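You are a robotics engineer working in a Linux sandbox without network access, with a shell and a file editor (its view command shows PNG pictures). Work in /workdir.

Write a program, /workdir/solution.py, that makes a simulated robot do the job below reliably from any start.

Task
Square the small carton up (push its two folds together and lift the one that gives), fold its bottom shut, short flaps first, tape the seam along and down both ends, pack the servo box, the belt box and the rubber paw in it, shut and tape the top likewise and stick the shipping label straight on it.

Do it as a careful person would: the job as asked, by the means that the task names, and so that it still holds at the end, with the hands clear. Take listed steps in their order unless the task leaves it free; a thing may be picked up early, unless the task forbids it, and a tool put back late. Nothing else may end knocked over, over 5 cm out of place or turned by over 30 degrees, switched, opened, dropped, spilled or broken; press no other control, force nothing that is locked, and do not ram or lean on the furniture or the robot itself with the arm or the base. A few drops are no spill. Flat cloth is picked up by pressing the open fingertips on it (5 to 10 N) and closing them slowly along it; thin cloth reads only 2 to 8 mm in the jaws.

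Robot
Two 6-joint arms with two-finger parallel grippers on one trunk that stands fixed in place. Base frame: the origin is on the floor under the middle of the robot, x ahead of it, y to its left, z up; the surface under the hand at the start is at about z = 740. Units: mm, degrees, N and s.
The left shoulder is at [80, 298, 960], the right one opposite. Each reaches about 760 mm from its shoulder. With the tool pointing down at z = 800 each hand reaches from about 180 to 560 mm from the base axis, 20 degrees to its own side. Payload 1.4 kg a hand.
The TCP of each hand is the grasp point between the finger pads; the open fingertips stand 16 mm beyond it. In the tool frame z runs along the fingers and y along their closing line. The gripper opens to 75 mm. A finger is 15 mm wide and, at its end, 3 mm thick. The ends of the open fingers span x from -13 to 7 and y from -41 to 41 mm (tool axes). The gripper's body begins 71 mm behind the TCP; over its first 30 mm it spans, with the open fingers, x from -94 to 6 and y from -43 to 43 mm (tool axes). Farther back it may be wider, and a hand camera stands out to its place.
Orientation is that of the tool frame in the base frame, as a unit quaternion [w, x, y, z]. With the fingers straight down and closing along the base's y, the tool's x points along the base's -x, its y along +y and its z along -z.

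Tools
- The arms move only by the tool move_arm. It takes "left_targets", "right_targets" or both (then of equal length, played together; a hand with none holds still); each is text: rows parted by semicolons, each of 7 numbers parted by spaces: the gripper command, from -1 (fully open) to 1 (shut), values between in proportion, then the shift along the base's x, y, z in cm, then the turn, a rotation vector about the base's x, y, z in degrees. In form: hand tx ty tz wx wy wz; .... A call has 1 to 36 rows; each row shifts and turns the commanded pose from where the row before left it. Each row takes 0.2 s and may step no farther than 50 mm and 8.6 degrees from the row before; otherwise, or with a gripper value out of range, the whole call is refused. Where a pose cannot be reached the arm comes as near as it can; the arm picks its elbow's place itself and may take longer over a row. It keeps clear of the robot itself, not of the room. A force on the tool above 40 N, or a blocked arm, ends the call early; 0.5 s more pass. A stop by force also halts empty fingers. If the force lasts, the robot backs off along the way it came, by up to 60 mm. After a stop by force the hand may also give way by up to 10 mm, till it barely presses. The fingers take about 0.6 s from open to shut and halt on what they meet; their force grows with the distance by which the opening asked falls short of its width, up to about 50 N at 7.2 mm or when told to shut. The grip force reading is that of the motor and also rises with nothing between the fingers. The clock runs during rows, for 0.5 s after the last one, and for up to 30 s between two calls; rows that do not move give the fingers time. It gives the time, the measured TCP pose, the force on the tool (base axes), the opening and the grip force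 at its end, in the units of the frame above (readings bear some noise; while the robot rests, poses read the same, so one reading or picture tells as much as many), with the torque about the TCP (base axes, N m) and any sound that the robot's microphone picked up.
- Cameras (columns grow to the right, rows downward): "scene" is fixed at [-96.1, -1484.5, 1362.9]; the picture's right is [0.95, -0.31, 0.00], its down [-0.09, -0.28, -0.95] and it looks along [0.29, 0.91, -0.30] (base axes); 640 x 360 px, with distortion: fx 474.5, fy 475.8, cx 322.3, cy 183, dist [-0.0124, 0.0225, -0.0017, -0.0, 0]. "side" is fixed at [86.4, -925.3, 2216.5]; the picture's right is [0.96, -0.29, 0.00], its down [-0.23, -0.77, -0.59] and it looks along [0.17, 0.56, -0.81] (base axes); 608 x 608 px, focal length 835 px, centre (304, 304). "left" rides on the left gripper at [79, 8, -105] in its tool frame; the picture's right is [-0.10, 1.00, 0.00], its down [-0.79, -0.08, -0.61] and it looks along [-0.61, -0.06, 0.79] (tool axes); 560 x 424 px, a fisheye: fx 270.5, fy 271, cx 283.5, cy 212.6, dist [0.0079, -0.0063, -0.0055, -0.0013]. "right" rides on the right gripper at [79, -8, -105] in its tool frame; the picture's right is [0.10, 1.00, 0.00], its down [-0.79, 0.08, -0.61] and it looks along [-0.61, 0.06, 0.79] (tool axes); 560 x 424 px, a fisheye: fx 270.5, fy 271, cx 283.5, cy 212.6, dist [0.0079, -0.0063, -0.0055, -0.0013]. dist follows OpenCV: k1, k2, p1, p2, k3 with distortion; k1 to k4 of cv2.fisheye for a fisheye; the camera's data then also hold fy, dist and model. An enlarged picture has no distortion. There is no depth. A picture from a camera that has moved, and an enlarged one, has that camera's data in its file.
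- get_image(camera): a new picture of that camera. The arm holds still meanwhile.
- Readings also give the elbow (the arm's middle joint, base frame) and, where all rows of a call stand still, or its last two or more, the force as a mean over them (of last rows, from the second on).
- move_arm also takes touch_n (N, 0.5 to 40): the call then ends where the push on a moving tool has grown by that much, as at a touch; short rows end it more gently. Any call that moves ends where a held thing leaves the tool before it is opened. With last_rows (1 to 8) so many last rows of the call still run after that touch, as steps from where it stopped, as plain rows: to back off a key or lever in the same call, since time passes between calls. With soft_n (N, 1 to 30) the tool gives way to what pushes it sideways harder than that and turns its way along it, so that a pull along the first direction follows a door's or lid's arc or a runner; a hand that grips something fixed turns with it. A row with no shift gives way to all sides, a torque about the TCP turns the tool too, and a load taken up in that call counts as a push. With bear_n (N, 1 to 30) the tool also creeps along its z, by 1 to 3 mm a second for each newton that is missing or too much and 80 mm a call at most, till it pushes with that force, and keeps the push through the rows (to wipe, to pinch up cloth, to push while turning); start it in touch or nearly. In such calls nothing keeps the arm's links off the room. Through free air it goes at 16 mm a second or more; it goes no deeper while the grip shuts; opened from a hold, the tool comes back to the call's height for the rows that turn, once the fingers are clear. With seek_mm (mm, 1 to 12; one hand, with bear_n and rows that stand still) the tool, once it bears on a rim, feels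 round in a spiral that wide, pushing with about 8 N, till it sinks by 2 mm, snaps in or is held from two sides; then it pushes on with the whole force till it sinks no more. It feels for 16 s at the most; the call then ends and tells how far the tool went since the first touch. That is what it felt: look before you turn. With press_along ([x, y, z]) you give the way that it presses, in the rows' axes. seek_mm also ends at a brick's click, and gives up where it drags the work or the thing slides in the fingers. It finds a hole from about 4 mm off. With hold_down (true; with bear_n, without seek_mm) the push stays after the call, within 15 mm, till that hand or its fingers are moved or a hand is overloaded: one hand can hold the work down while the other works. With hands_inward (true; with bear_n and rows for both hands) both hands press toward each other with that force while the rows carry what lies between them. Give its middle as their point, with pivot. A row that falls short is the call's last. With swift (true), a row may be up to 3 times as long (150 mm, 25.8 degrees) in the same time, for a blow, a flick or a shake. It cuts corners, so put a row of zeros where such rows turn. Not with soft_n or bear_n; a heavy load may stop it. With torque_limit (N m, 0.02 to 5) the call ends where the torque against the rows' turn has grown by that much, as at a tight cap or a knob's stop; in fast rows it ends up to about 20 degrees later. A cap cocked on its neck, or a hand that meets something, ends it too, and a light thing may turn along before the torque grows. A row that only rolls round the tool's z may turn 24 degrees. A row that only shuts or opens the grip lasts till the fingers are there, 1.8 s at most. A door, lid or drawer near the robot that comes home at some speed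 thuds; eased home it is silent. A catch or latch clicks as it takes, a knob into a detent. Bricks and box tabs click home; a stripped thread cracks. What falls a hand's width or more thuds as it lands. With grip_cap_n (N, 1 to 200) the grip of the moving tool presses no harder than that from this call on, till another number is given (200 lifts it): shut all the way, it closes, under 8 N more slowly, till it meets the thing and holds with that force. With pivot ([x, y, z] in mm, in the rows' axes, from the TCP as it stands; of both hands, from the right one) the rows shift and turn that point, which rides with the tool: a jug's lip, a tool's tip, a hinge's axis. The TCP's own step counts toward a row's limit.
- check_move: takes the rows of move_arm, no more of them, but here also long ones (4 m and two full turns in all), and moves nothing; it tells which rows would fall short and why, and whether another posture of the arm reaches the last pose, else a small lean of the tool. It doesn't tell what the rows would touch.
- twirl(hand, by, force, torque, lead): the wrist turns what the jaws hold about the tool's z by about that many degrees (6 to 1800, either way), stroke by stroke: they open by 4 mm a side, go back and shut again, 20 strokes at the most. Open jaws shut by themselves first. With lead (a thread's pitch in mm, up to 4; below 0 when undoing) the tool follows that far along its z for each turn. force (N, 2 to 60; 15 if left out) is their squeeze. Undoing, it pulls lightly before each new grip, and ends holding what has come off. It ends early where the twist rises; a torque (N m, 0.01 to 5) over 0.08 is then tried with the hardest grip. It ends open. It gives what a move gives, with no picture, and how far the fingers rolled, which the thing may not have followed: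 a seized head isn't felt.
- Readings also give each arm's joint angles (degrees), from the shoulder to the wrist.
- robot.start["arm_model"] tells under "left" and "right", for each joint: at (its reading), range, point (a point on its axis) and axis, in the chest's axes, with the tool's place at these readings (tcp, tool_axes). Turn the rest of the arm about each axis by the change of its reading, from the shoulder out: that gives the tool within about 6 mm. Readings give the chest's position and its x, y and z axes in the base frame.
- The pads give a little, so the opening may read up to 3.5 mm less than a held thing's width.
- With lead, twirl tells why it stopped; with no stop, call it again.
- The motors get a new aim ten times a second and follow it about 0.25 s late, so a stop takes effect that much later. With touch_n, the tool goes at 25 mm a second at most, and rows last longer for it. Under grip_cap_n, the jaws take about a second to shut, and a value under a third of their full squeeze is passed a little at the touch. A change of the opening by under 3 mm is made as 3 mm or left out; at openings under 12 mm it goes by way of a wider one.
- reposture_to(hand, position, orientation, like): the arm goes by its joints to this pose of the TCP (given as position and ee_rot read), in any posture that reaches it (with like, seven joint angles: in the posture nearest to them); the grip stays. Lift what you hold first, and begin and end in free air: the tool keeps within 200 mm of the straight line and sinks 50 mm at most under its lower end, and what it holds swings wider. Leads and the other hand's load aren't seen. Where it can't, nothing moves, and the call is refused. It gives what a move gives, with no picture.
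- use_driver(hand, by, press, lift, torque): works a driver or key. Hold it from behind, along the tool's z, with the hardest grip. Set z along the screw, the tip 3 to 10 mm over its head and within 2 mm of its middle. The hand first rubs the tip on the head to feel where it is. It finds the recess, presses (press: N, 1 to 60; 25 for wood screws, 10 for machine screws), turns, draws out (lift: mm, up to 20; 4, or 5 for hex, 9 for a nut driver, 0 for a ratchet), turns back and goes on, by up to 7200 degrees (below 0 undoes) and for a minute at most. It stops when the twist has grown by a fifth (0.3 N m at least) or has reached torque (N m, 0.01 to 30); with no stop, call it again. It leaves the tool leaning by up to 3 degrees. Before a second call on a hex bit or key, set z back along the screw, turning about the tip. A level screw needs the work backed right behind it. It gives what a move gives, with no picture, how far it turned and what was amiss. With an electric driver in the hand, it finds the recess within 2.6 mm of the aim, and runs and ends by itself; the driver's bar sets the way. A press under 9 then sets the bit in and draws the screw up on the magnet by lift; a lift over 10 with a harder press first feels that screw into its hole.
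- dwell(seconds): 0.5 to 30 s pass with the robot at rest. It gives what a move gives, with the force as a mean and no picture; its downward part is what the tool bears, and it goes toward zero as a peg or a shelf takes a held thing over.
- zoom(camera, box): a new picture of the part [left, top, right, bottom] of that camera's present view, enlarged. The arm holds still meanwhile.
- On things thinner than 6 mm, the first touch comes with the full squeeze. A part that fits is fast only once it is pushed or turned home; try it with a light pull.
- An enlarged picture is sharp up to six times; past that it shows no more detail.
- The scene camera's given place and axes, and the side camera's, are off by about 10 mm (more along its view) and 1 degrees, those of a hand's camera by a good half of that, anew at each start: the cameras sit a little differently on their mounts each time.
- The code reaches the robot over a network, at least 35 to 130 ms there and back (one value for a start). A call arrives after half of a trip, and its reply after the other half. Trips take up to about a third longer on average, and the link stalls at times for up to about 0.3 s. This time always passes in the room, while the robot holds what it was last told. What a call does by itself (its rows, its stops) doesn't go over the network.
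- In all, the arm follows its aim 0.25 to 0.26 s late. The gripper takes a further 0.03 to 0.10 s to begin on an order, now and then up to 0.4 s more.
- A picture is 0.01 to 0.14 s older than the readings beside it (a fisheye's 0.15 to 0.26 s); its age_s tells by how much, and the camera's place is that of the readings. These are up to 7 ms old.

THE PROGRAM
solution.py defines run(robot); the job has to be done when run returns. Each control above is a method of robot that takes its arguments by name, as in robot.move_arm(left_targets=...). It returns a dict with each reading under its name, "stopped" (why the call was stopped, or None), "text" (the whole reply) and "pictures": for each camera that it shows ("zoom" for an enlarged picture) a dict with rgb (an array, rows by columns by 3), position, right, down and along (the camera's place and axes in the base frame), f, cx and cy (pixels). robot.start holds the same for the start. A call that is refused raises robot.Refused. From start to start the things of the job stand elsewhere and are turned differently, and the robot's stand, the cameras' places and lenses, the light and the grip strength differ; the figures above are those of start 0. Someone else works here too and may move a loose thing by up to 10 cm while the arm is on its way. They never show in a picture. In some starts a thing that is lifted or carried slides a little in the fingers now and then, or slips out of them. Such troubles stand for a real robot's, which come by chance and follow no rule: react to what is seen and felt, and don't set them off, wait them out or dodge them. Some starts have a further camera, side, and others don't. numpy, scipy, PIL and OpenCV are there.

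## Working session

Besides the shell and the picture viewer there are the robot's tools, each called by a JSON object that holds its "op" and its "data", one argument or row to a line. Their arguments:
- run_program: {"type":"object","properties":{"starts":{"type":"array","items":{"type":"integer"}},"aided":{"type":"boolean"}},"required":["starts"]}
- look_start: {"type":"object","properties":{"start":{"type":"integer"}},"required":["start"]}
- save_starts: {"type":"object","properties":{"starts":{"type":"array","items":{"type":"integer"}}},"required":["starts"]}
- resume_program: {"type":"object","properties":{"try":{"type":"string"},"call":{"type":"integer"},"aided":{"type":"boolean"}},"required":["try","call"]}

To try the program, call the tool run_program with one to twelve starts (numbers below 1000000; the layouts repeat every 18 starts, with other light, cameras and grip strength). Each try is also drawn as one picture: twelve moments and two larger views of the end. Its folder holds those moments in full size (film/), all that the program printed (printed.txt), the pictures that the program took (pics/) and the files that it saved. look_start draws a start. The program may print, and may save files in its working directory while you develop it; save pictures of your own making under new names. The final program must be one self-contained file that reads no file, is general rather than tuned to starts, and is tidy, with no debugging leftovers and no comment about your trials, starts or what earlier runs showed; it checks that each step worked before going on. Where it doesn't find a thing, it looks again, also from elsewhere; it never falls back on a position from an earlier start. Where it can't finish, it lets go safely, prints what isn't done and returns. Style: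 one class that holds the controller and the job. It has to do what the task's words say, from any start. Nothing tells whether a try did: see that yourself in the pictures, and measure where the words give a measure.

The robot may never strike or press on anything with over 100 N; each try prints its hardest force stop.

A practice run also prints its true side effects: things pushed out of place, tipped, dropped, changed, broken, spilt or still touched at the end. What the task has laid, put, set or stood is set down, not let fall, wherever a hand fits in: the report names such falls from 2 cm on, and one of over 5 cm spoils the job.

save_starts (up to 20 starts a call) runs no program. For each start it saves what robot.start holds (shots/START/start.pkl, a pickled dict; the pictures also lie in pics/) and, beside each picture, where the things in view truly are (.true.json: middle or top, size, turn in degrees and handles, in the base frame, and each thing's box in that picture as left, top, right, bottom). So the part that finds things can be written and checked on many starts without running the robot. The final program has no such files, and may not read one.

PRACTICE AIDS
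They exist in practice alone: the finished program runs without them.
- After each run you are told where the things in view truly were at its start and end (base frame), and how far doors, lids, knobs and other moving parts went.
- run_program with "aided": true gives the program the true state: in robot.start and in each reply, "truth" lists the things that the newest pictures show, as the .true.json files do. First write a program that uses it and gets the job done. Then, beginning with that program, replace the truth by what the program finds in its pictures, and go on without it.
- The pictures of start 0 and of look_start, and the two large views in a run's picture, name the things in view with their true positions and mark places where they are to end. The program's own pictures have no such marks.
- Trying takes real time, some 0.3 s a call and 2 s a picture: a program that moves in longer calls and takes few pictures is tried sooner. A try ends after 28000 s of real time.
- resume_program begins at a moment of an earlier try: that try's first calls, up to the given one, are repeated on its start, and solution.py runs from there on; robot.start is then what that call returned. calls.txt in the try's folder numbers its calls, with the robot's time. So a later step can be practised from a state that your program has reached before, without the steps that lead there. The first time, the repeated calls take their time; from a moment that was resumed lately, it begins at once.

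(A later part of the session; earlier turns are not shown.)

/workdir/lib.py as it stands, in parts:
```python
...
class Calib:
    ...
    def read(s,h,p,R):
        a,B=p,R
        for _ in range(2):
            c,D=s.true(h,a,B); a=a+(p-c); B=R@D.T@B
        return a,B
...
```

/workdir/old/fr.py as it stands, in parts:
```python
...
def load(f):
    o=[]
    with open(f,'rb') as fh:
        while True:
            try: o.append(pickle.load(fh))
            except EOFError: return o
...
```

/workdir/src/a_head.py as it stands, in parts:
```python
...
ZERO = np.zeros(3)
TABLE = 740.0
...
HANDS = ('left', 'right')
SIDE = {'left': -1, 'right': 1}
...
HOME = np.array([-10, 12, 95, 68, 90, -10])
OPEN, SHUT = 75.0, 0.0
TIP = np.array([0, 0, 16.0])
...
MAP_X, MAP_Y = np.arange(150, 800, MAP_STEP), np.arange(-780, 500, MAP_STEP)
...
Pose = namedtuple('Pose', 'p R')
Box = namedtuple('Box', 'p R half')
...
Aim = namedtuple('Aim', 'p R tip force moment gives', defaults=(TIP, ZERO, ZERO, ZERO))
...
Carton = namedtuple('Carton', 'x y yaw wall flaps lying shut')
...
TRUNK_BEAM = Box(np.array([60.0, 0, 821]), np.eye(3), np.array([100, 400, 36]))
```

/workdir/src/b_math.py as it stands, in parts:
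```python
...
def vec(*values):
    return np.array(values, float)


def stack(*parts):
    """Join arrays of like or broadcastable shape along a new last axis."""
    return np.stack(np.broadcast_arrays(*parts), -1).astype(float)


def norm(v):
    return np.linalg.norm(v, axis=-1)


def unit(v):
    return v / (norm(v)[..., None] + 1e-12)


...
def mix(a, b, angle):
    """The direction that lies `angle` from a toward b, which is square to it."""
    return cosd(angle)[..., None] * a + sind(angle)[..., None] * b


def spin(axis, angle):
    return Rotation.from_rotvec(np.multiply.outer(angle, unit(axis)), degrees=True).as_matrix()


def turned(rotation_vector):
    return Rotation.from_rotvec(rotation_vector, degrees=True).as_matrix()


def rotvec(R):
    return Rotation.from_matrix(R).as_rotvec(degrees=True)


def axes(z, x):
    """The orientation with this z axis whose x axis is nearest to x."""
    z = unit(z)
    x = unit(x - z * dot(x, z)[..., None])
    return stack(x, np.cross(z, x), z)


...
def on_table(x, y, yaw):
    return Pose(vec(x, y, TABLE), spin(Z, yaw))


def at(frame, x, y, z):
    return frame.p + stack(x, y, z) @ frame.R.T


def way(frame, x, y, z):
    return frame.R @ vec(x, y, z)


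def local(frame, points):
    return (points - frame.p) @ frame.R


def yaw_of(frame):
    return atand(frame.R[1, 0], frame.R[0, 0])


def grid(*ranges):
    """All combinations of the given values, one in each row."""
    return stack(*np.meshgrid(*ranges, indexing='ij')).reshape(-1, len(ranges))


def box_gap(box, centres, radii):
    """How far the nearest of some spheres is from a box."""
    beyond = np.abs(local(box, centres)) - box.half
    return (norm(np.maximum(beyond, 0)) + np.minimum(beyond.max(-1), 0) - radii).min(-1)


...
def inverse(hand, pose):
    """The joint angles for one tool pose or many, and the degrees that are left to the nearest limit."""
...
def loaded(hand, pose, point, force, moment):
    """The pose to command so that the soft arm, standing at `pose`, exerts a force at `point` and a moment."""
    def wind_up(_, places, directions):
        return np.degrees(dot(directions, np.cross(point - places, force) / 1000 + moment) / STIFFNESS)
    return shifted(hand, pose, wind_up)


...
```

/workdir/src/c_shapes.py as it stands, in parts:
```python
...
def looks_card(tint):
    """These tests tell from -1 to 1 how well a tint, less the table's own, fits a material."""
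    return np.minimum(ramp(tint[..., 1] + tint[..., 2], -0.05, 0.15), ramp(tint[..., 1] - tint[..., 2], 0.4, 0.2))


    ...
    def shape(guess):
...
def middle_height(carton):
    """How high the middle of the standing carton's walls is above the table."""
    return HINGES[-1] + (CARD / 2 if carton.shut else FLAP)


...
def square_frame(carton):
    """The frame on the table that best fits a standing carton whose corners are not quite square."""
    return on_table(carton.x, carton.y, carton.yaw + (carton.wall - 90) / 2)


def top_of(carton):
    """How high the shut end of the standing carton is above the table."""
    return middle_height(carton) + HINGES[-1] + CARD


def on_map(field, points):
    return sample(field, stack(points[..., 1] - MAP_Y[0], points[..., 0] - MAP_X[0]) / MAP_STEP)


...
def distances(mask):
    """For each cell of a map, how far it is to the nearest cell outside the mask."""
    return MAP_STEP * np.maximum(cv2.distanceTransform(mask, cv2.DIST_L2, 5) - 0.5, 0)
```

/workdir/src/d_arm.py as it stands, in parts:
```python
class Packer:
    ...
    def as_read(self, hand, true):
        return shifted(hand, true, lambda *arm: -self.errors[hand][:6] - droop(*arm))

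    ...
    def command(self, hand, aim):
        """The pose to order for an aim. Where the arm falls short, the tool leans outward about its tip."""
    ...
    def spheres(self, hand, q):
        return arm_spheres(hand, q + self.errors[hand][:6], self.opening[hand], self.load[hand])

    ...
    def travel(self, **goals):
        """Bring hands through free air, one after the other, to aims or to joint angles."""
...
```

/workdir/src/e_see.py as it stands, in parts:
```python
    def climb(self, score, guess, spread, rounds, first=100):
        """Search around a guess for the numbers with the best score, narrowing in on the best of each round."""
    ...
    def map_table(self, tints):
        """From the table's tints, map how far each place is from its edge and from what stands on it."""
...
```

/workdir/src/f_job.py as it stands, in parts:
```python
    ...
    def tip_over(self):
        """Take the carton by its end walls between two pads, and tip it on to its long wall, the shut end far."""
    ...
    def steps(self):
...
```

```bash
        """Push the lying tube round by its left wall, till the right hand has room to reach into it."""
        frames = [carton_frame(self.carton)]
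        while yaw_of(frames[-1]) < -50:
            frames.append(on_table(*at(frames[-1], 5.7, 0, 0)[:2], yaw_of(frames[-1]) + 4))
        wall = -116 - 60 * cosd(self.carton.wall)

        def push(frame, gap, z):
            return Aim(at(frame, wall - gap, -95, z), frame.R @ axes(mix(-Z, X, 35), -Y))
        self.opening['left'] = SHUT
        self.travel(left=push(frames[0], 30, 180))
        self.settle(3, left=push(frames[0], 14, 15))
        self.drive(gain=0, left=[push(frame, 0, 14) for frame in frames] + [push(frames[-1], 25, 25), push(frames[-1], 45, 180)])
        self.carton = self.carton._replace(x=frames[-1].p[0], y=frames[-1].p[1], yaw=yaw_of(frames[-1]) - 6)

    def carry(self, lean, course):
        """Pinch the short flap at +x and take the carton through rows of x, y, yaw, roll and lift, to stand at the last."""
        carton, shear = self.carton, spin(Z, self.carton.wall - 90)
        point = (LENGTH + CARD) / 2 * X + shear @ vec(-62 * sind(carton.flaps[1]), -22, HINGES[1] + 62)
        R = shear @ axes(mix(-Z, -Y, lean), -Y)

        def aim(x, y, yaw, roll, lift, back=0):
            height = middle_height(carton) * cosd(roll) + (WIDTH / 2 + CARD) * sind(roll)
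            body = Pose(vec(x, y, TABLE + height + lift), spin(Z, yaw) @ spin(X, roll))
            return Aim(at(body, *point), body.R @ R, back * Z)
        start = (*carton[:3], 90 * carton.lying)
        self.opening['right'] = 40
        self.travel(right=aim(*start, 70 * carton.lying, 55))
        self.settle(turn_gain=0.7, right=aim(*start, 0, 45))
        self.settle(3, 12, right=aim(*start, 0))
        pinched = 1.2 < self.grip('right', SHUT) < 6
        if pinched:
            self.drive(gain=0, right=[aim(*row) for row in course])
            start = course[-1][:4]
            self.drive(5, gain=0, right=aim(*start, 1))
            self.carton = Carton(*start[:3], *carton[3:5], False, carton.shut)
        self.grip('right', 30)
        self.drive(15, gain=0, right=aim(*start, 1, 55))

    def stand_up(self):
        """Roll the lying carton up, so that the end to be worked on is on top."""
        def roll():
            (x, y, yaw), (to_x, to_y) = self.carton[:3], self.bench - (8, 12)
            self.carry(32, [(x, y, yaw - 5, 75, 10), ((x + to_x) / 2, (y + to_y) / 2, (yaw + PACK_YAW) / 2 + 4, 45, 22),
                            (to_x, to_y, PACK_YAW + 22, 20, 22), (to_x, to_y, PACK_YAW, 0, 22)])
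        self.insist(lambda: not self.carton.lying, lambda: self.nudge() if self.carton.yaw < -64 else roll(), tries=5)

    def turn_to(self, yaw):
        """Bring the standing carton to the bench with this heading."""
        def turn():
            start = vec(*self.carton[:3])
            self.carry(-15, [(*start + share * (goal - start), 0, 10) for share in (0, 0.25, 0.5, 0.75, 1)])
        goal = np.r_[self.bench, yaw]
        self.insist(lambda: norm(goal[:2] - self.carton[:2]) < 22 and abs(yaw - yaw_of(square_frame(self.carton))) < 7, turn)

    def tip_over(self):
        """Take the carton by its end walls between two pads, and tip it on to its long wall, the shut end far."""
        frame, shift = square_frame(self.carton), 150

        def aims(angle=0, back=0, gap=0, up=0, squeeze=0):
            result = {}
            for hand, swing in (('left', 10), ('right', 35)):
                inward = way(frame, -SIDE[hand], 0, 0)
                R = frame.R @ spin(X, swing) @ axes(mix(-Z, -SIDE[hand] * X, 32), -Y)
                point = vec(SIDE[hand] * (113.5 + gap), 77 - back, up) + spin(X, -angle) @ vec(0, -134, 157)
                result[hand] = Aim(at(frame, *point), R, TIP - OPEN / 2 * np.sign(R[:, 1] @ inward) * Y,
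                                   squeeze * (inward + 0.14 * Z), gives=inward * bool(squeeze))
            return result
        self.opening = {hand: OPEN for hand in HANDS}
        self.travel(**aims(gap=20, up=50))
        self.drive(gain=0.7, **aims(gap=15))
        self.drive(**aims(gap=6))
        self.drive(5, **aims(squeeze=5))
        for angle, back, up in ((10, 0, 0), (10, shift / 2, 0), (10, shift, 0), (25, shift, -3), (40, shift, -3),
                                (55, shift, -3), (70, shift, -3), (82, shift, 0), (90, shift, 0)):
            self.drive(**aims(angle, back, 0, up, 5))
        self.drive(gain=0, **aims(90, shift, 15))
        self.drive(20, gain=0, **aims(90, shift, 25, 55))
        x, y, _ = at(frame, 0, 77 - shift + middle_height(self.carton), 0)
        self.carton = Carton(x, y, yaw_of(frame), 90, np.zeros(4), True, True)

    # ----------------------------------------------------------------------------------------------------- folding

    def flap_aims(self, flaps, angle, push, sink=2, up=0):
        """Aims for the shut fingertips of both hands on opposite flaps at an angle; they push inward, or outward if push < 0."""
        aims, frame = {}, square_frame(self.carton)
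        for hand, flap in zip(HANDS, flaps):
            hinge = crease(self.carton, flap)
            inward = hinge.R[:, 0]
            if flaps == SHORT:
                side, radius, lean = frame.R[:, 1], 48, np.interp(angle, (0, 100), (15, 6))
                out, aside = np.interp(angle, (0, 80, 120, 150, 175), (8, 16, 11, 2, -7)), 1.3 * lean - 42
            else:
                side, radius, lean = frame.R[:, 0], 56, 35 if hand == 'left' else -10
                out, aside = np.interp(angle, (0, 80), (0, 12) if hand == 'left' else (20, 42)), 0
            normal = mix(inward, -Z, angle)
            point = hinge.p + radius * mix(Z, inward, angle) - sink * normal + aside * side + (1 + up) * Z
            R = jaw_axes(np.tan(np.radians(out)) * inward + np.tan(np.radians(lean)) * side - Z, inward, -side)
            aims[hand] = Aim(point, R, force=push * normal)
        return aims

    def spread(self):
        """Bend the long flaps outward, so that the short ones pass between them."""
        self.opening = {hand: SHUT for hand in HANDS}
        self.travel(**self.flap_aims(LONG, 22, 0, -5, 45))
        for angle, push in ((22, 0), (5, 0), (-10, -5), (-20, -7), (-28, -7)):
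            self.drive(**self.flap_aims(LONG, angle, push, -5))
        self.drive(gain=0, **self.flap_aims(LONG, 8, 0, -5))
        self.drive(15, gain=0, **self.flap_aims(LONG, 8, 0, -5, 50))
        self.carton = self.carton._replace(flaps=np.r_[self.carton.flaps[:2], -10, -10])

    def fold(self, flaps, angles, push, back, rest):
        """Fold two opposite flaps through the angles, so far that they spring back no farther than to `rest`."""
        start = min(-22, self.carton.flaps[list(flaps)].min() - 12)
        self.opening = {hand: SHUT for hand in HANDS}
        self.travel(**self.flap_aims(flaps, start, 0, up=50))
        self.drive(**self.flap_aims(flaps, start, 0))
        for angle in angles:
            share = np.interp(angle, (0, 13, 50, 90, 120, 160), (0, 0.9, 1, 0.85, 0.65, 0.7))
            self.drive(**self.flap_aims(flaps, angle, share * push))
        self.wait(3)
        for angle in back:
            self.lag = {hand: lag / 2 for hand, lag in self.lag.items()}
            self.drive(gain=0, **self.flap_aims(flaps, angle, 0, 12))
        self.drive(15, gain=0, **self.flap_aims(flaps, back[-1], 0, 25, 45))
        self.carton = self.carton._replace(flaps=np.where(np.isin(range(4), flaps), rest, self.carton.flaps))

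    def fold_short_flaps(self):
        def fold():
            self.spread()
            self.fold(SHORT, [*range(0, 151, 15), 162, 172], 6.2, (150, 130, 110, 85, 60), 96)
        self.insist(lambda: self.carton.flaps[:2].min() > 86, fold)

    def fold_long_flaps(self):
        self.insist(lambda: self.carton.flaps[2:].min() > 38,
                    lambda: self.fold(LONG, [*range(0, 76, 15), 86], 7.1, (65, 45), 46))

    # ------------------------------------------------------------------------------------------------------ taping

    def press_shut(self):
        """Press both long flaps down with the left hand's two fingertips, and keep them so."""
        frame, top = square_frame(self.carton), top_of(self.carton)
        R = jaw_axes(way(frame, 0.7, 0, -1), frame.R[:, 1], -frame.R[:, 0])
        self.opening['left'] = OPEN
        self.travel(left=Aim(at(frame, -40, 0, top + 80), R))
        self.settle(left=Aim(at(frame, -40, 0, top + 62), R))
        for height, force, opening in ((47, 0, OPEN), (30, 6, OPEN), (15, 10, 60), (5, 13, 38), (1, 15, 30)):
            self.opening['left'] = opening
            self.drive(gain=0.4, left=Aim(at(frame, -40, 0, top + height), R, force=-force * Z))
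        self.carton = self.carton._replace(flaps=np.full(4, 90.0))

    def hold_flap(self):
        """Move the left hand off the seam, to hold the carton by one of its flaps."""
        frame, top = square_frame(self.carton), top_of(self.carton)
        R = jaw_axes(way(frame, 0.45, -0.8, -1), frame.R[:, 1], -frame.R[:, 0])
        self.withdraw('left', back=0, up=24)
        self.opening['left'] = SHUT
        self.drive(15, gain=0, left=Aim(at(frame, -60, 55, top + 25), R))
        for height, force in ((10, 0), (1, 8), (1, 14)):
            self.drive(gain=0.4, left=Aim(at(frame, -60, 55, top + height), R, force=-force * Z))

    def run_tape(self, held):
        """Roll the tape up the near end wall, along the seam and down the far wall, and cut it. Tells whether all was heard."""
        frame, top = square_frame(self.carton), top_of(self.carton)

        def aim(x, z, lean, press=0, facing=0, drag=0):
            normal = frame.R @ mix(X, Z, facing)
            pose = Pose(at(frame, x, 0, top + z), frame.R @ spin(-Y, lean) @ stack(-Z, X, -Y))
            return self.gun_aim(held, pose, ROLLER, drag * frame.R @ mix(Z, -X, facing) - press * normal, 1, normal * bool(press))

        def roll(*where, step=5, gain=0.5, **how):
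            self.drive(step, 4, gain, gain, right=aim(*where, **how))

        def stick(*where, **how):
            for press in (3, 5, 6, 7):
                roll(*where, press, **how)
                if 'rip' in self.heard:
                    return press + 1
            raise RuntimeError('the tape does not take hold')
        self.travel(right=aim(165, 10, -5))
        held = self.gun_in_hand(held)
        for x, gain in ((145, 0.7), (135, 0.5), (130, 0.3)):
            roll(x, -30, -5, step=10, gain=gain)
        free = self.lag['right'][:3].copy()
        press = stick(120, -30, -5)
        for z in (-17, -8):
            roll(118, z, -5, press, drag=2)
        roll(118, -5, -5, 2, gain=0)
        self.lag['right'][:3] = free
        roll(114, 12, -5, gain=0, drag=1)
        roll(96, 12, -5, gain=0.3, facing=90, drag=1)
        roll(94, 7, -5, 9, 90, 1)
        roll(75, 7, -5, 9, 90, 2)
        self.hold_flap()
        for x, lean in ((50, 8), (22, 20), (-8, 32), (-40, 42), (-70, 50), (-90, 52), (-100, 52)):
            roll(x, 7, lean, 9, 90, 2, step=8)
        self.lag['right'][:3] = free
        roll(-104, 11, 52, gain=0)
        roll(-130, 11, 52, gain=0.3, facing=90, drag=1)
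        for x, z in ((-132, -15), (-128, -17)):
            roll(x, z, 52, gain=0.3, facing=180, drag=1)
        press = stick(-122, -18, 52, facing=180, drag=1)
        for z in (-33, -53):
            roll(-122, z, 52, press, 180, 2)
        for lean in range(47, 20, -5):
            roll(-122, -53, lean, 3, 180)
            if 'snap' in self.heard:
                break
        cut = 'snap' in self.heard
        self.drive(10, gain=0, right=[aim(-150, -45, lean), aim(-160, 45, lean)])
        return cut

    def tape(self):
        def put_back():
            self.travel(right=self.gun_at(TAPE_GRIP, place, 120))
            self.lay_gun(TAPE_GRIP, place)

        def once():
            nonlocal place, taped
            self.press_shut()
            self.see_carton()
            self.take_gun(TAPE_GRIP)
            place, self.put_back = self.gun, put_back
            self.drive(15, gain=0, right=[self.gun_at(TAPE_GRIP, place, height) for height in (5, 120)])
            taped = self.run_tape(TAPE_GRIP)
            self.withdraw('left', up=60)
            put_back()
        place, taped = None, False
        self.insist(lambda: taped, once)

    # ----------------------------------------------------------------------------------------------------- the job

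    def steps(self):
        def shut(end):
            return [(f'turn the carton to shut its {end}', lambda: self.turn_to(WORK_YAW)),
                    (f'fold the short flaps of the {end}', self.fold_short_flaps),
                    (f'fold the long flaps of the {end}', self.fold_long_flaps),
                    (f'tape the {end}', self.tape)]
        return [('survey the table', self.survey), ('lay the tape gun ready', self.park_gun),
                ('lay the flat carton out', self.lay_out), ('square the carton up', self.square_up),
                ('stand it on its top', self.stand_up), *shut('bottom'),
                ('tip the carton over', lambda: self.insist(lambda: self.carton.lying, self.tip_over)),
                ('stand it on its bottom', self.stand_up), ('turn it for packing', lambda: self.turn_to(PACK_YAW)),
                *shut('top'), ('put the tape gun back', self.return_gun)]

    def work(self):
        steps = self.steps()
        for number, (name, step) in enumerate(steps):
            try:
                step()
            except (RuntimeError, self.robot.Refused) as trouble:
                print(f'Could not {name}: {trouble}. Not done: {"; ".join(name for name, _ in steps[number:])}.')
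                self.let_go()
                return
        print('The carton is packed, taped and labelled.')


def run(robot):
    Packer(robot).work()
E
python3 - <<'E'
s=open('/workdir/src/c_shapes.py').read()
s=s.replace('''def carton_shape(carton):''','''FLAT = Carton(0, 0, 0, 2.0, np.zeros(4), True, False)
SHEET_RIM = np.vstack([grid(np.linspace(-185, 185, 19), (-124, 124), 0), grid((-185, 185), np.linspace(-104, 104, 11), 0)])


def carton_shape(carton):''')
open('/workdir/src/c_shapes.py','w').write(s)
s=open('/workdir/src/a_head.py').read()
s=s.replace("at -x, +x, -y and +y\n","at -x, +x, -y and +y\nSHORT, LONG = (0, 1), (3, 2)    # the flaps that the left and the right hand fold\n")
open('/workdir/src/a_head.py','w').write(s)
E
cd /workdir; cat > t1.py <<'E'
exec(open('/workdir/off.py').read())
def plan(r):
    V=[v for v in load_views(r) if v.tag.startswith('survey')][:18]; P=blank(); S=loadall(rundir(r)+'/survey.pk')[0]; t=time.time()
    P.take_stock(V,S['points']); t1=time.time(); way_=P.sheet_way(); t2=time.time(); park=P.parking_place()
    T=truths(V); print(r,'gun',P.gun,T['red tape gun']['centre'],T['red tape gun']['yaw'],'carton',vec(*P.carton[:3]),T['small carton']['yaw'],'bench',P.bench,on_map(P.free_room,P.bench),on_map(P.edge_room,P.bench),'flat',way_[-1],'room',P.sheet_room(way_).min().round(),'park',park,'t',round(t1-t),round(t2-t1,1),round(time.time()-t2,1))
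    k=3; im=np.dstack([np.where(P.edge_room>0,160,60)]*3).astype(np.uint8); im[P.free_room<0]=(0,0,200); im=cv2.resize(im[::-1,::-1],None,fx=k,fy=k,interpolation=0)
    px=lambda p:np.round(stack(MAP_Y[-1]-p[...,1],MAP_X[-1]-p[...,0])/5*k+1).astype(int)
    for pl,c in [(vec(*P.carton[:3]),(0,255,255))]+[(w,(100,100,100)) for w in way_[3:-1:4]]+[(way_[-1],(0,255,0))]: cv2.polylines(im,[px(spread_over(pl,vec([-185,-124,0],[185,-124,0],[185,124,0],[-185,124,0])))],True,c,1)
    for pl,c in ((P.gun,(0,255,255)),(park,(0,255,0))):
        for p,rr in zip(spread_over(pl,GUN_SPHERES[:,:3]),GUN_SPHERES[:,3]): cv2.circle(im,tuple(px(p).tolist()),int(rr/5*k),c,1)
    cv2.circle(im,tuple(px(P.bench).tolist()),int(138/5*k),(255,0,0),1)
    L=P.leaflet; ends=[at(L,s*L.half[0],0,50) for s in (-1,1)]; ends=[e+L.R[:,1]*(TABLE-e[2])/L.R[2,1] for e in ends]; cv2.polylines(im,[px(np.array(ends))],False,(255,255,255),2)
    cv2.putText(im,os.path.basename(rundir(r)),(3,16),0,0.6,(0,255,255),2)
    return im
if __name__=='__main__': mont([plan(r) for r in sys.argv[1:]],'v/a.png',min(3,len(sys.argv)-1),768 if len(sys.argv)<4 else 520,None) 
E
cat mont.py; python3 t1.py 057
```

```text
import sys, cv2, numpy as np
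def mont(files, out, cols=3, w=None, labels=None):
    ims=[]
    for i,f in enumerate(files):
        im=cv2.imread(f) if isinstance(f,str) else f.copy()
        if im is None: continue
        if w: im=cv2.resize(im,(w,int(im.shape[0]*w/im.shape[1])),interpolation=cv2.INTER_AREA if w<im.shape[1] else cv2.INTER_CUBIC)
        lab=labels[i] if labels else (f[-30:] if isinstance(f,str) else str(i))
        cv2.putText(im,lab,(4,14),0,0.45,(0,0,0),3);cv2.putText(im,lab,(4,14),0,0.45,(0,255,255),1)
        ims.append(im)
    H=max(i.shape[0] for i in ims);W=max(i.shape[1] for i in ims)
    rows=(len(ims)+cols-1)//cols
    o=np.zeros((rows*H,cols*W,3),np.uint8)
    for k,im in enumerate(ims):
        o[k//cols*H:k//cols*H+im.shape[0],k%cols*W:k%cols*W+im.shape[1]]=im
    cv2.imwrite(out,o)
if __name__=='__main__':
    mont(sys.argv[4:],sys.argv[1],int(sys.argv[2]),int(sys.argv[3]) or None)Traceback (most recent call last):
  File "/workdir/t1.py", line 15, in <module>
    if __name__=='__main__': mont([plan(r) for r in sys.argv[1:]],'v/a.png',min(3,len(sys.argv)-1),768 if len(sys.argv)<4 else 520,None)
                                   ~~~~^^^
  File "/workdir/t1.py", line 4, in plan
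    P.take_stock(V,S['points']); t1=time.time(); way_=P.sheet_way(); t2=time.time(); park=P.parking_place()
                                                      ~~~~~~~~~~~^^
  File "src", line 996, in sheet_way
  File "src", line 981, in sheet_room
  File "src", line 546, in spread_over
  File "src", line 119, in spin
  File "scipy/spatial/transform/_rotation.pyx", line 1280, in scipy.spatial.transform._rotation.Rotation.from_rotvec
ValueError: Expected `rot_vec` to have shape (3,) or (N, 3), got (1445, 24, 3)
```

```bash
cd /workdir; cat > sub.py <<'E'
def sub(f,a,b,n=1):
    f='/workdir/'+f; s=open(f).read(); assert s.count(a)>=1,(f,a); assert n==0 or s.count(a)==1,('many',f,a); open(f,'w').write(s.replace(a,b))
def between(f,a,b,new):
    f='/workdir/'+f; s=open(f).read(); i=s.index(a); j=s.index(b,i+1) if b else len(s); open(f,'w').write(s[:i]+new+s[j:])
E
python3 - <<'E'
from sub import *
sub('src/b_math.py',"    return Rotation.from_rotvec(np.multiply.outer(angle, unit(axis)), degrees=True).as_matrix()","    return turned(np.outer(angle, unit(axis))).reshape(np.shape(angle) + (3, 3))")
E
python3 t1.py 057
```

```text
057 gun [ 472.8 -447.5   -1.6] [468.0, -454.0, 769.0] 0.0 carton [ 433.8  -82.2 -176.8] -179.0 bench [ 430. -110.] 175.45349 187.5 flat [ 430. -180.  -78.] room 18.0 park [ 330. -600.   20.] t 3 0.1 0.1
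```

View /workdir/v/a.png

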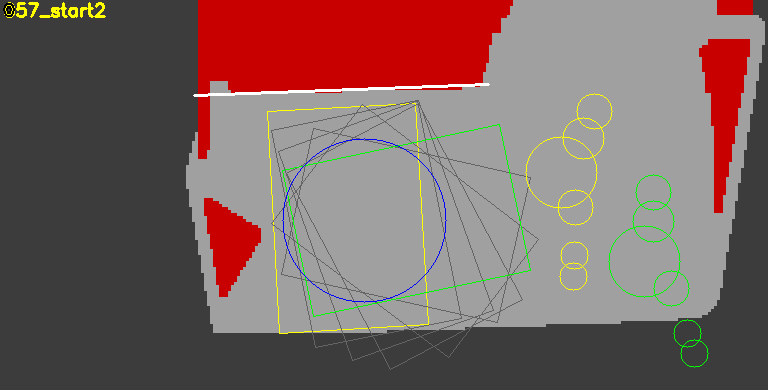

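```bash
cd /workdir; python3 - <<'E'
from sub import *
between('src/e_see.py',"    def map_table(self, tints):","    def find_leaflet",'''    def map_table(self, tints):
        """From the table's tints, map how far each place is from its near and right edges and from what stands on it."""
        cells = stack(MAP_X[:, None], MAP_Y, TABLE)
        bare = (norm(tints[..., 1:]) < 0.09) | (looks_card(tints) > 0) & (tints[..., 1] > -0.5)

        def inside(corner, points):
            return local(on_table(*corner), points)[..., :2].min(-1)

        def cover(corners):
            return np.array([(np.clip(inside(corner, cells[::2, ::2]), -5, 5) * (bare[::2, ::2] - 0.4)).sum() for corner in corners])
        self.edge_room = inside(self.climb(cover, vec(270, -650, 0), [60, 80, 4], 10), cells).astype(np.float32)
        gun = cdist(cells.reshape(-1, 3), at(on_table(*self.gun), *GUN_SPHERES[:, :2].T, 0)) < GUN_SPHERES[:, 3] + 45
        things = (self.edge_room > 15) & ~bare & ~gun.any(1).reshape(bare.shape)
        things = cv2.morphologyEx(things.astype(np.uint8), cv2.MORPH_OPEN, np.ones((3, 3)))
        self.free_room = distances(1 - things) - distances(things)

''')
E
cat > dry.py <<'E'
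"""dry.py [bench x y] : the whole job on a mock robot with perfect tracking; prints the least gaps per step"""
exec(open('/workdir/off.py').read())
class Mock:
    class Refused(Exception): pass
    def __init__(s): s.start=pickle.load(open('/workdir/shots/0/start.pkl','rb')); s.n=0; s.rows=0
    def move_arm(s,**k):
        s.n+=1; s.rows+=2.5+len(next(v for a,v in k.items() if a.endswith('targets')).split(';')); return {'stopped':None,'text':'','heard':'rip snap'}
    def dwell(s,seconds): s.rows+=seconds*5; return {}
class Dry(Packer):
    def __init__(s,base=None):
        s.virtual=None; super().__init__(Mock()); s.virtual=dict(s.order); s.stats={}; s.expect=OPEN; s.trace=[]
    def read_pose(s,h): return super().read_pose(h) if s.virtual is None else s.virtual[h]
    def width(s,h): return s.opening[h]
    def grip(s,h,o,**k):
        s.opening[h]=o; f=sys._getframe(1).f_code.co_name
        return {'take_gun':22,'carry':2.6,'take_item':42,'take_label':0.4}.get(f,o)
    def check(s):
        S={h:s.spheres(h,inverse(h,s.virtual[h])[0]) for h in HANDS}
        g={'arms':(cdist(S['left'][0],S['right'][0])-S['left'][1][:,None]-S['right'][1]).min()}
        for h in HANDS:
            g[h[0]+'beam']=box_gap(TRUNK_BEAM,*S[h]); g[h[0]+'leaf']=box_gap(s.leaflet,*S[h]); g[h[0]+'lim']=inverse(h,s.order[h])[1]
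        for k,v in g.items(): s.stats[k]=min(s.stats.get(k,999),v)
    def play(s,paths,*a,**k):
        super().play(paths,*a,**k)
        if sys._getframe(1).f_code.co_name=='travel': s.virtual.update({h:p[-1] for h,p in paths.items()})
    def drive(s,step=12,swing=5,gain=0.5,turn_gain=0.0,**aims):
        aims={h:a if isinstance(a,list) else [a] for h,a in aims.items()}
        for row in zip(*aims.values()):
            s.play({h:[s.command(h,a)] for h,a in zip(aims,row)},step,swing); s.robot.n-=1; s.robot.rows-=2.5
            for h,a in zip(aims,row):
                c=s.order[h]; ideal=s.as_read(h,loaded(h,Pose(a.p-a.R@a.tip,a.R),a.p,a.force,a.moment)) if inverse(h,Pose(a.p-a.R@a.tip,a.R))[1]>-3 else s.as_read(h,Pose(a.p-a.R@a.tip,a.R))
                lean=rotvec(c.R@ideal.R.T); R=turned(lean)@a.R; s.stats[h[0]+'lean']=min(s.stats.get(h[0]+'lean',0),-norm(lean))
                s.virtual[h]=s.as_read(h,Pose(a.p-R@a.tip,R)); s.busy[h]=a.force.any() or len(s.load[h])>0
            s.check()
        s.robot.n+=1; s.robot.rows+=2.5
        return {h:ZERO for h in aims}
    def picture(s,h,**k): s.stats['pics']=s.stats.get('pics',0)+1; return None
    def fit_carton(s,*a,**k): return 1
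    def fit_gun(s,*a,**k): return True
    def gun_in_hand(s,h): return h
    def insist(s,done,act,look=None,tries=3):
        for _ in range(tries):
            if done(): return
            act(); (look or s.see_carton)()
        assert done()
exec(open('/workdir/dryx.py').read())
def setup(bench,near=None,leaf=None,gun=(450,-450,0)):
    P=Dry(); near=near or bench[0]-170; leaf=leaf or near+385; cells=stack(MAP_X[:,None],MAP_Y,TABLE)
    P.edge_room=np.minimum(cells[...,0]-near,cells[...,1]+650).astype(np.float32); P.free_room=np.minimum(leaf-cells[...,0],bench[1]+190-cells[...,1]).astype(np.float32)
    R=axes(mix(-X,Z,36),Y); P.leaflet=Box(vec(leaf,bench[1],TABLE)+R@vec(0,np.sign(R[2,1])*130,-50),R,vec(280,230,50)); P.bench=vec(*bench); P.gun=vec(*gun); P.floor=TABLE+90
    P.carton=FLAT._replace(x=near+200,y=bench[1]-60,yaw=-110); P.opening={h:SHUT for h in HANDS}; P.travel(left=HOME,right=HOME); prepare(P); return P
def go(P,verbose=True,only=None):
    bad=[]
    for i,(name,step) in enumerate(P.steps()):
        if i==0: continue
        P.stats={}; n,r=P.robot.n,P.robot.rows
        try: step()
        except RuntimeError as e:
            tb=[f.name for f in traceback.extract_tb(e.__traceback__)][-4:]; bad.append(f'{i} FAIL {e} {tb}'); break
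        w=' '.join(f'{k} {v:.0f}' for k,v in P.stats.items() if v<{'arms':42,'beam':12,'leaf':20,'lean':-1.5,'lim':-1}.get(k if k=='arms' else k[1:],-99))
        if w: bad.append(f'{i}:{w}')
        if verbose: print(i,name,P.robot.n-n,'calls',round((P.robot.rows-r)/5),'s',P.stats.get('pics',0),'pics',w)
    print(P.bench,' | '.join(bad))
if __name__=='__main__':
    if len(sys.argv)>1 and sys.argv[1]=='all':
        for b in eval(sys.argv[2]): go(setup(b),False)
    else: go(setup(tuple(map(float,sys.argv[1:3])) or (415,-70)))
E
echo "def prepare(P): pass" > dryx.py; python3 t1.py 057; time python3 dry.py
```

```text
057 gun [ 472.8 -447.5   -1.6] [468.0, -454.0, 769.0] 0.0 carton [ 433.8  -82.2 -176.8] -179.0 bench [ 430. -110.] 175.45349 182.01698 flat [ 430. -180.  -78.] room 18.0 park [ 450. -600.   30.] t 4 0.1 0.1
1 lay the tape gun ready 8 calls 20 s 2 pics 
2 lay the flat carton out 13 calls 30 s 2 pics 
3 square the carton up 18 calls 46 s 3 pics rlean -4 arms 26
4 stand it on its top 13 calls 42 s 4 pics lbeam -11 rlean -16
5 turn the carton to shut its bottom 8 calls 18 s 2 pics rlean -2
6 fold the short flaps of the bottom 33 calls 59 s 2 pics rlean -12
7 fold the long flaps of the bottom 15 calls 29 s 2 pics arms 26
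8 tape the bottom 54 calls 116 s 4 pics arms 6
9 tip the carton over 18 calls 38 s 2 pics llean -25 rlean -10
10 stand it on its bottom 8 calls 21 s 2 pics 
11 turn it for packing 0 calls 0 s 0 pics 
12 turn the carton to shut its top 8 calls 17 s 2 pics 
13 fold the short flaps of the top 33 calls 56 s 2 pics rlean -2
14 fold the long flaps of the top 15 calls 30 s 2 pics arms 26
15 tape the top 54 calls 116 s 4 pics arms 5
16 put the tape gun back 8 calls 23 s 2 pics 
[415. -70.] 3:rlean -4 arms 26 | 4:lbeam -11 rlean -16 | 5:rlean -2 | 6:rlean -12 | 7:arms 26 | 8:arms 6 | 9:llean -25 rlean -10 | 13:rlean -2 | 14:arms 26 | 15:arms 5
real	0m4.420s
user	0m4.439s
sys	0m0.160s
```

View /workdir/v/a.png

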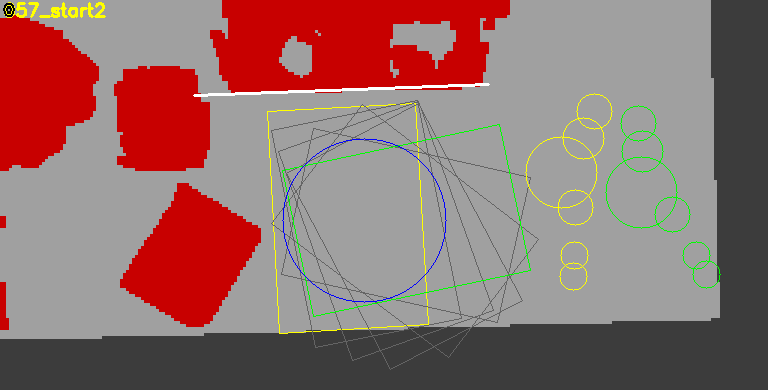

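```bash
cd /workdir; time python3 dry.py all "[(x,y) for x in (390,415,440,465) for y in (-30,-70,-110,-140)]"
```

```text
[390. -30.] 3:arms 26 lbeam -1 | 4:lbeam -20 rlean -12 | 6:rlean -8 | 7:arms 25 | 8:arms 6 | 9 FAIL the left hand cannot reach [189. -93. 918.] ['insist', 'tip_over', 'drive', 'command']
[390. -70.] 3:rlean -2 arms 25 lbeam -1 | 4:lbeam -20 rlean -16 | 6:rlean -8 | 7:arms 25 | 8:arms 6 | 9 FAIL the left hand cannot reach [ 189. -133.  918.] ['insist', 'tip_over', 'drive', 'command']
[ 390. -110.] 3:llean -4 rlean -6 arms 4 lbeam -0 | 4:lbeam -19 rlean -20 | 6:rlean -8 | 7:arms 26 | 8:arms 6 | 9 FAIL the left hand cannot reach [ 189. -173.  918.] ['insist', 'tip_over', 'drive', 'command']
[ 390. -140.] 3:llean -10 rlean -8 arms -7 lbeam -3 | 4:lbeam -19 rlean -22 | 6:llean -2 rlean -8 | 7:arms 26 | 8:arms 6 | 9 FAIL the left hand cannot reach [ 189. -203.  918.] ['insist', 'tip_over', 'drive', 'command']
[415. -30.] 3:rlean -2 arms 26 | 4:lbeam -11 rlean -14 | 5:rlean -4 | 6:rlean -12 | 7:arms 25 | 8:arms 6 | 9:rlean -10 | 13:rlean -2 | 14:arms 25 | 15:arms 6
[415. -70.] 3:rlean -4 arms 26 | 4:lbeam -11 rlean -16 | 5:rlean -2 | 6:rlean -12 | 7:arms 26 | 8:arms 6 | 9:llean -25 rlean -10 | 13:rlean -2 | 14:arms 26 | 15:arms 5
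[ 415. -110.] 3:llean -4 rlean -8 arms 13 | 4:lbeam -11 rlean -20 | 5:rlean -2 | 6:rlean -10 | 7:arms 26 | 8:arms 6 | 9 FAIL the left hand cannot reach [ 214. -173.  918.] ['insist', 'tip_over', 'drive', 'command']
[ 415. -140.] 3:llean -12 rlean -10 arms 4 | 4:lbeam -10 rlean -22 | 5:rlean -2 | 6:llean -4 rlean -12 | 7:llean -2 arms 26 | 8:arms 6 | 9 FAIL the left hand cannot reach [ 214. -203.  918.] ['insist', 'tip_over', 'drive', 'command']
[440. -30.] 3:rlean -4 arms 27 | 4:lbeam 2 rlean -16 | 5:rlean -6 | 6:rlean -16 | 7:arms 25 | 8:llean -2 arms 5 | 9:rlean -16 | 10:rlean -2 | 13:rlean -6 | 14:arms 26 | 15:arms 6
[440. -70.] 3:rlean -8 arms 26 | 4:lbeam 2 rlean -18 | 5:rlean -4 | 6:rlean -14 | 7:arms 26 | 8:arms 6 | 9:rlean -16 | 10:rlean -4 | 13:rlean -4 | 14:arms 26 | 15:arms 5
[ 440. -110.] 3:llean -4 rlean -10 arms 19 | 4:lbeam 3 rlean -22 | 5:rlean -4 | 6:llean -2 rlean -14 | 7:llean -2 arms 26 | 8:llean -2 arms 6 | 9:rlean -16 arms 41 | 10:rlean -6 | 13:rlean -4 | 14:arms 26 | 15:arms 5
[ 440. -140.] 2:llean -4 | 3:llean -12 rlean -12 arms 15 | 4:lbeam 3 rlean -24 | 5:rlean -4 | 6:llean -6 rlean -14 | 7:llean -4 arms 26 | 8:llean -4 arms 6 | 9:llean -4 rlean -16 arms 23 | 10:rlean -8 | 13:rlean -4 | 14:arms 26 | 15:arms 5
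[465. -30.] 3:rlean -8 arms 28 | 4:rlean -18 | 5:rlean -10 | 6:rlean -18 | 7:arms 26 | 8:llean -6 arms -1 | 9:rlean -22 | 10:rlean -6 | 12:rlean -2 | 13:rlean -10 | 14:arms 26 | 15:arms 1
[465. -70.] 3:rlean -10 arms 27 | 4:rlean -20 | 5:rlean -8 | 6:rlean -18 | 7:arms 26 | 8:llean -6 arms 6 | 9:rlean -22 | 10:rlean -8 | 13:rlean -8 | 14:arms 26 | 15:arms 5
[ 465. -110.] 2:llean -2 | 3:llean -6 rlean -12 arms 21 | 4:rlean -22 | 5:rlean -8 | 6:llean -6 rlean -18 arms 42 | 7:llean -4 arms 26 | 8:llean -6 arms 6 | 9:rlean -22 | 10:rlean -10 | 13:rlean -8 | 14:arms 26 | 15:arms 5
[ 465. -140.] 2:llean -10 | 3:llean -14 rlean -14 arms 27 | 4:rlean -24 | 5:rlean -6 | 6:llean -9 rlean -18 | 7:llean -8 arms 27 | 8:llean -8 arms 6 | 9:rlean -22 arms 24 | 10:rlean -10 | 13:llean -2 rlean -8 | 14:arms 26 | 15:arms 5
real	1m9.856s
user	1m7.489s
sys	0m3.132s
```

```bash
cd /workdir; python3 - <<'E'
from sub import *
sub('dry.py',"            s.check()\n","            old=s.stats; s.stats=mine; s.check(); s.trace.append((sys._getframe(1).f_code.co_name,{h:(a.p.round(),inverse(h,s.order[h])[0].round()) for h,a in zip(aims,row)},s.stats)); s.stats={k:min(old.get(k,999),mine.get(k,999)) for k in {*old,*mine}}\n")
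sub('dry.py',"            for h,a in zip(aims,row):\n                c=","            mine={}\n            for h,a in zip(aims,row):\n                c=")
sub('dry.py',"s.stats[h[0]+'lean']=min(s.stats.get(h[0]+'lean',0),-norm(lean))","mine[h[0]+'lean']=-norm(lean)")
between('dry.py',"def go(P","if __name__",'''def flag(st): return ' '.join(f'{k} {v:.0f}' for k,v in st.items() if v<{'arms':42,'beam':12,'leaf':20,'lean':-1.5,'lim':-1}.get(k if k=='arms' else k[1:],-99))
def go(P,verbose=True,show=()):
    bad=[]
    for i,(name,step) in enumerate(P.steps()):
        if i==0: continue
        P.stats={}; P.trace=[]; n,r=P.robot.n,P.robot.rows
        try: step()
        except RuntimeError as e:
            tb=[f.name for f in traceback.extract_tb(e.__traceback__)][-4:]; bad.append(f'{i} FAIL {e} {tb}'); break
        w=flag(P.stats)
        if w: bad.append(f'{i}:{w}')
        if verbose: print(i,name,P.robot.n-n,'calls',round((P.robot.rows-r)/5),'s',P.stats.get('pics',0),'pics',w)
        if i in show:
            for k,(f,a,st) in enumerate(P.trace):
                if flag(st): print('  ',i,k,f,*[f"{h[0]} {p.astype(int)} q{q.astype(int)}" for h,(p,q) in a.items() if h[0] in [w[0] for w in flag(st).split()] or 'arms' in flag(st)],flag(st))
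        if show and i>=max(show): break
    print(P.bench,' | '.join(bad))
''')
sub('dry.py',"    else: go(setup(tuple(map(float,sys.argv[1:3])) or (415,-70)))","    else: go(setup(tuple(map(float,sys.argv[1:3])) or (415,-70)),len(sys.argv)<4,list(map(int,sys.argv[3:])))")
between('src/f_job.py',"    def tip_over(self):","    # ------------------------------------------------------------------------------------------------"+"----- folding",'''    def tip_over(self):
        """Take the carton by its end walls between two pads, and tip it on to a long wall, sliding it back to make room."""
        frame, height = square_frame(self.carton), top_of(self.carton)
        slides = grid(np.arange(-20, 51, 10), np.arange(-200, -129, 10), 0)
        far_end = grid(np.linspace(-115, 115, 7), (130 + height, 155 + height), 0)
        room = on_map(self.free_room, at(frame, *np.moveaxis(slides[:, None] + far_end, -1, 0))).min(-1)
        off_table = np.maximum(15 - on_map(self.edge_room, at(frame, *(slides + (-60, 77, 0)).T)), 0)
        slide = slides[np.argmin(np.maximum(20 - room, 0) + off_table + norm(slides + 150 * Y) / 8)]

        def aims(angle=0, share=0, gap=0, up=0, squeeze=0):
            result = {}
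            for hand, swing in (('left', 10), ('right', 35)):
                inward = way(frame, -SIDE[hand], 0, 0)
                R = frame.R @ spin(X, swing) @ axes(mix(-Z, -SIDE[hand] * X, 32), -Y)
                point = vec(SIDE[hand] * (113.5 + gap), 77, up) + share * slide + spin(X, -angle) @ vec(0, -134, height - 17)
                result[hand] = Aim(at(frame, *point), R, TIP - OPEN / 2 * np.sign(R[:, 1] @ inward) * Y,
                                   squeeze * (inward + 0.14 * Z), gives=inward * bool(squeeze))
            return result
        self.opening = {hand: OPEN for hand in HANDS}
        self.travel(**aims(gap=20, up=50))
        self.drive(gain=0.7, **aims(gap=15))
        self.drive(**aims(gap=6))
        self.drive(5, **aims(squeeze=5))
        for angle, share, up in ((10, 0, 0), (15, 0.5, 0), (21, 1, 0), (30, 1, -3), (42, 1, -3), (55, 1, -3), (70, 1, -3),
                                 (82, 1, 0), (90, 1, 0)):
            self.drive(**aims(angle, share, 0, up, 5))
        self.drive(gain=0, **aims(90, 1, 15))
        self.drive(20, gain=0, **aims(90, 1, 25, 55))
        x, y, _ = at(frame, *slide + (77 + middle_height(self.carton)) * Y)
        self.carton = Carton(x, y, yaw_of(frame), 90, np.zeros(4), True, True)

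''')
E
python3 dry.py 440 -90 3 4 5 6 8 9 10
```

```text
   3 35 swing r [ 417 -154  869] q[13 36 79 63 60  2] arms 38
   3 36 swing r [ 415 -144  865] q[15 36 80 61 60  3] arms 33
   3 37 swing r [ 413 -134  859] q[16 36 81 60 60  5] arms 29
   3 38 swing r [ 411 -125  853] q[18 37 82 58 60  6] arms 27
   3 39 swing r [ 409 -116  846] q[19 37 83 55 60  8] arms 26
   3 40 swing r [ 407 -108  838] q[20 38 84 53 60  9] arms 27
   3 41 swing r [ 405 -100  830] q[21 38 84 51 60 10] arms 27
   3 42 swing r [404 -93 821] q[22 39 85 49 60 11] arms 28
   3 43 swing r [403 -87 811] q[23 40 86 47 61 12] arms 30
   3 44 swing r [402 -82 801] q[23 41 87 45 61 13] arms 33
   3 45 swing r [402 -82 801] q[23 41 87 45 61 13] arms 33
   3 46 swing r [403 -87 811] q[23 40 86 47 61 12] arms 30
   3 47 swing r [404 -93 821] q[22 39 85 49 60 11] arms 28
   3 48 swing r [ 405 -100  830] q[21 38 85 51 60 10] arms 27
   3 49 swing r [ 407 -107  838] q[20 38 84 53 60  9] arms 28
   3 50 swing r [ 409 -115  846] q[19 37 83 55 60  8] arms 26
   3 51 swing r [ 411 -124  853] q[18 37 82 57 60  6] arms 27
   3 52 swing r [ 412 -133  859] q[16 36 81 59 60  5] arms 29
   3 53 swing r [ 415 -143  864] q[15 36 80 61 60  3] arms 33
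   3 54 swing r [ 417 -153  869] q[14 36 79 63 60  2] arms 38
   3 65 open_sheet r [ 457 -343  865] q[-11  48  59  83  62 -27] rlean -2
   3 66 open_sheet r [ 457 -343  890] q[-11  45  58  85  62 -27] rlean -4
   3 67 open_sheet l [ 280 -136  850] q[ 74  67  31  79 118  -5] r [ 457 -343  920] q[-12  40  59  85  62 -27] rlean -8 arms 32
   4 9 nudge l [291 -82 765] q[ 54  31 129 -16  92  93] lbeam 2
   4 15 carry r [ 341 -187  997] q[13 17 82 84 82 34] rlean -6
   4 16 carry r [ 341 -170  992] q[ 6 22 85 86 63 44] rlean -10
   4 17 carry r [ 341 -170  971] q[ 6 25 86 85 64 45] rlean -6
   4 18 carry r [ 341 -170  971] q[ 0 16 85 85 60 36] rlean -20
   5 8 carry r [ 512 -177  971] q[ 14  40  39  84  81 -34] rlean -4
   6 7 fold r [ 527 -191  953] q[ 10  47  39  80  74 -39] rlean -6
   6 8 fold r [ 514 -179  957] q[ 12  46  39  82  74 -37] rlean -4
   6 9 fold r [ 503 -172  956] q[ 14  43  47  83  70 -35] rlean -4
   6 10 fold r [ 493 -166  952] q[ 15  43  49  83  70 -35] rlean -4
   6 11 fold r [ 484 -160  944] q[ 16  44  50  83  70 -35] rlean -3
   6 12 fold r [ 477 -156  935] q[ 16  48  46  85  71 -35] rlean -2
   6 14 fold r [ 469 -154  911] q[ 16  51  45  84  74 -34] rlean -2
   6 24 fold r [ 471 -155  925] q[ 16  48  45  85  73 -35] rlean -4
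   6 25 fold r [ 481 -160  943] q[ 15  44  46  83  73 -36] rlean -6
   6 26 fold r [ 486 -164 1000] q[ 14  38  44  84  72 -36] rlean -14
   8 28 roll r [ 457 -104  922] q[ 27 -11 120   4  70 -22] arms 31
   8 29 roll r [434 -85 922] q[ 44 -16 128  -3  89 -28] arms 6
   8 30 roll r [409 -64 922] q[ 60 -15 133 -12 106 -33] arms 7
   8 31 roll r [386 -45 922] q[ 72 -10 134 -21 119 -38] arms 13
   8 32 roll r [371 -32 922] q[ 77  -7 133 -24 124 -39] arms 23
   8 33 roll r [363 -26 922] q[ 78  -6 132 -24 126 -39] arms 28
   8 34 roll r [360 -23 926] q[ 78  -8 129 -27 131 -47] arms 31
   8 35 roll r [340  -6 926] q[ 83  -5 126 -26 134 -45] arms 41
   8 36 roll r [339  -5 900] q[ 83  -2 130 -32 135 -45] arms 41
   8 38 roll r [347 -12 898] q[ 81  -2 132 -31 136 -48] arms 41
   8 41 roll r [347 -12 862] q[ 78  -2 136 -36 133 -44] arms 39
   9 3 tip_over r [ 509 -184  919] q[  4  44  57  86  40 -58] rlean -2
   9 4 tip_over r [ 466 -251  928] q[ -5  31  76  86  42 -72] rlean -6
   9 5 tip_over r [ 426 -315  936] q[-16  20  91  85  44 -87] rlean -8
   9 6 tip_over r [ 446 -291  941] q[-12  24  84  86  42 -81] rlean -7
   9 7 tip_over r [ 474 -257  944] q[ -6  29  75  86  41 -73] rlean -6
   9 8 tip_over r [ 504 -222  938] q[ -1  37  65  85  40 -66] rlean -5
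   9 9 tip_over r [ 536 -183  917] q[  4  47  52  84  39 -59] rlean -4
   9 10 tip_over r [ 559 -156  895] q[  7  54  43  81  39 -55] rlean -5
   9 11 tip_over r [ 572 -141  874] q[  9  59  39  79  39 -52] rlean -5
   9 12 tip_over r [ 583 -151  874] q[  6  61  35  76  42 -55] rlean -8
   9 13 tip_over r [ 591 -157  929] q[  5  57  32  78  41 -56] rlean -14
   10 7 carry r [ 341 -170  897] q[ 3 33 81 86 66 40] rlean -4
[440. -90.] 3:arms 26 rlean -8 | 4:rlean -20 lbeam 2 | 5:rlean -4 | 6:rlean -14 | 7:arms 26 | 8:arms 6 | 9:rlean -14 | 10:rlean -4
```

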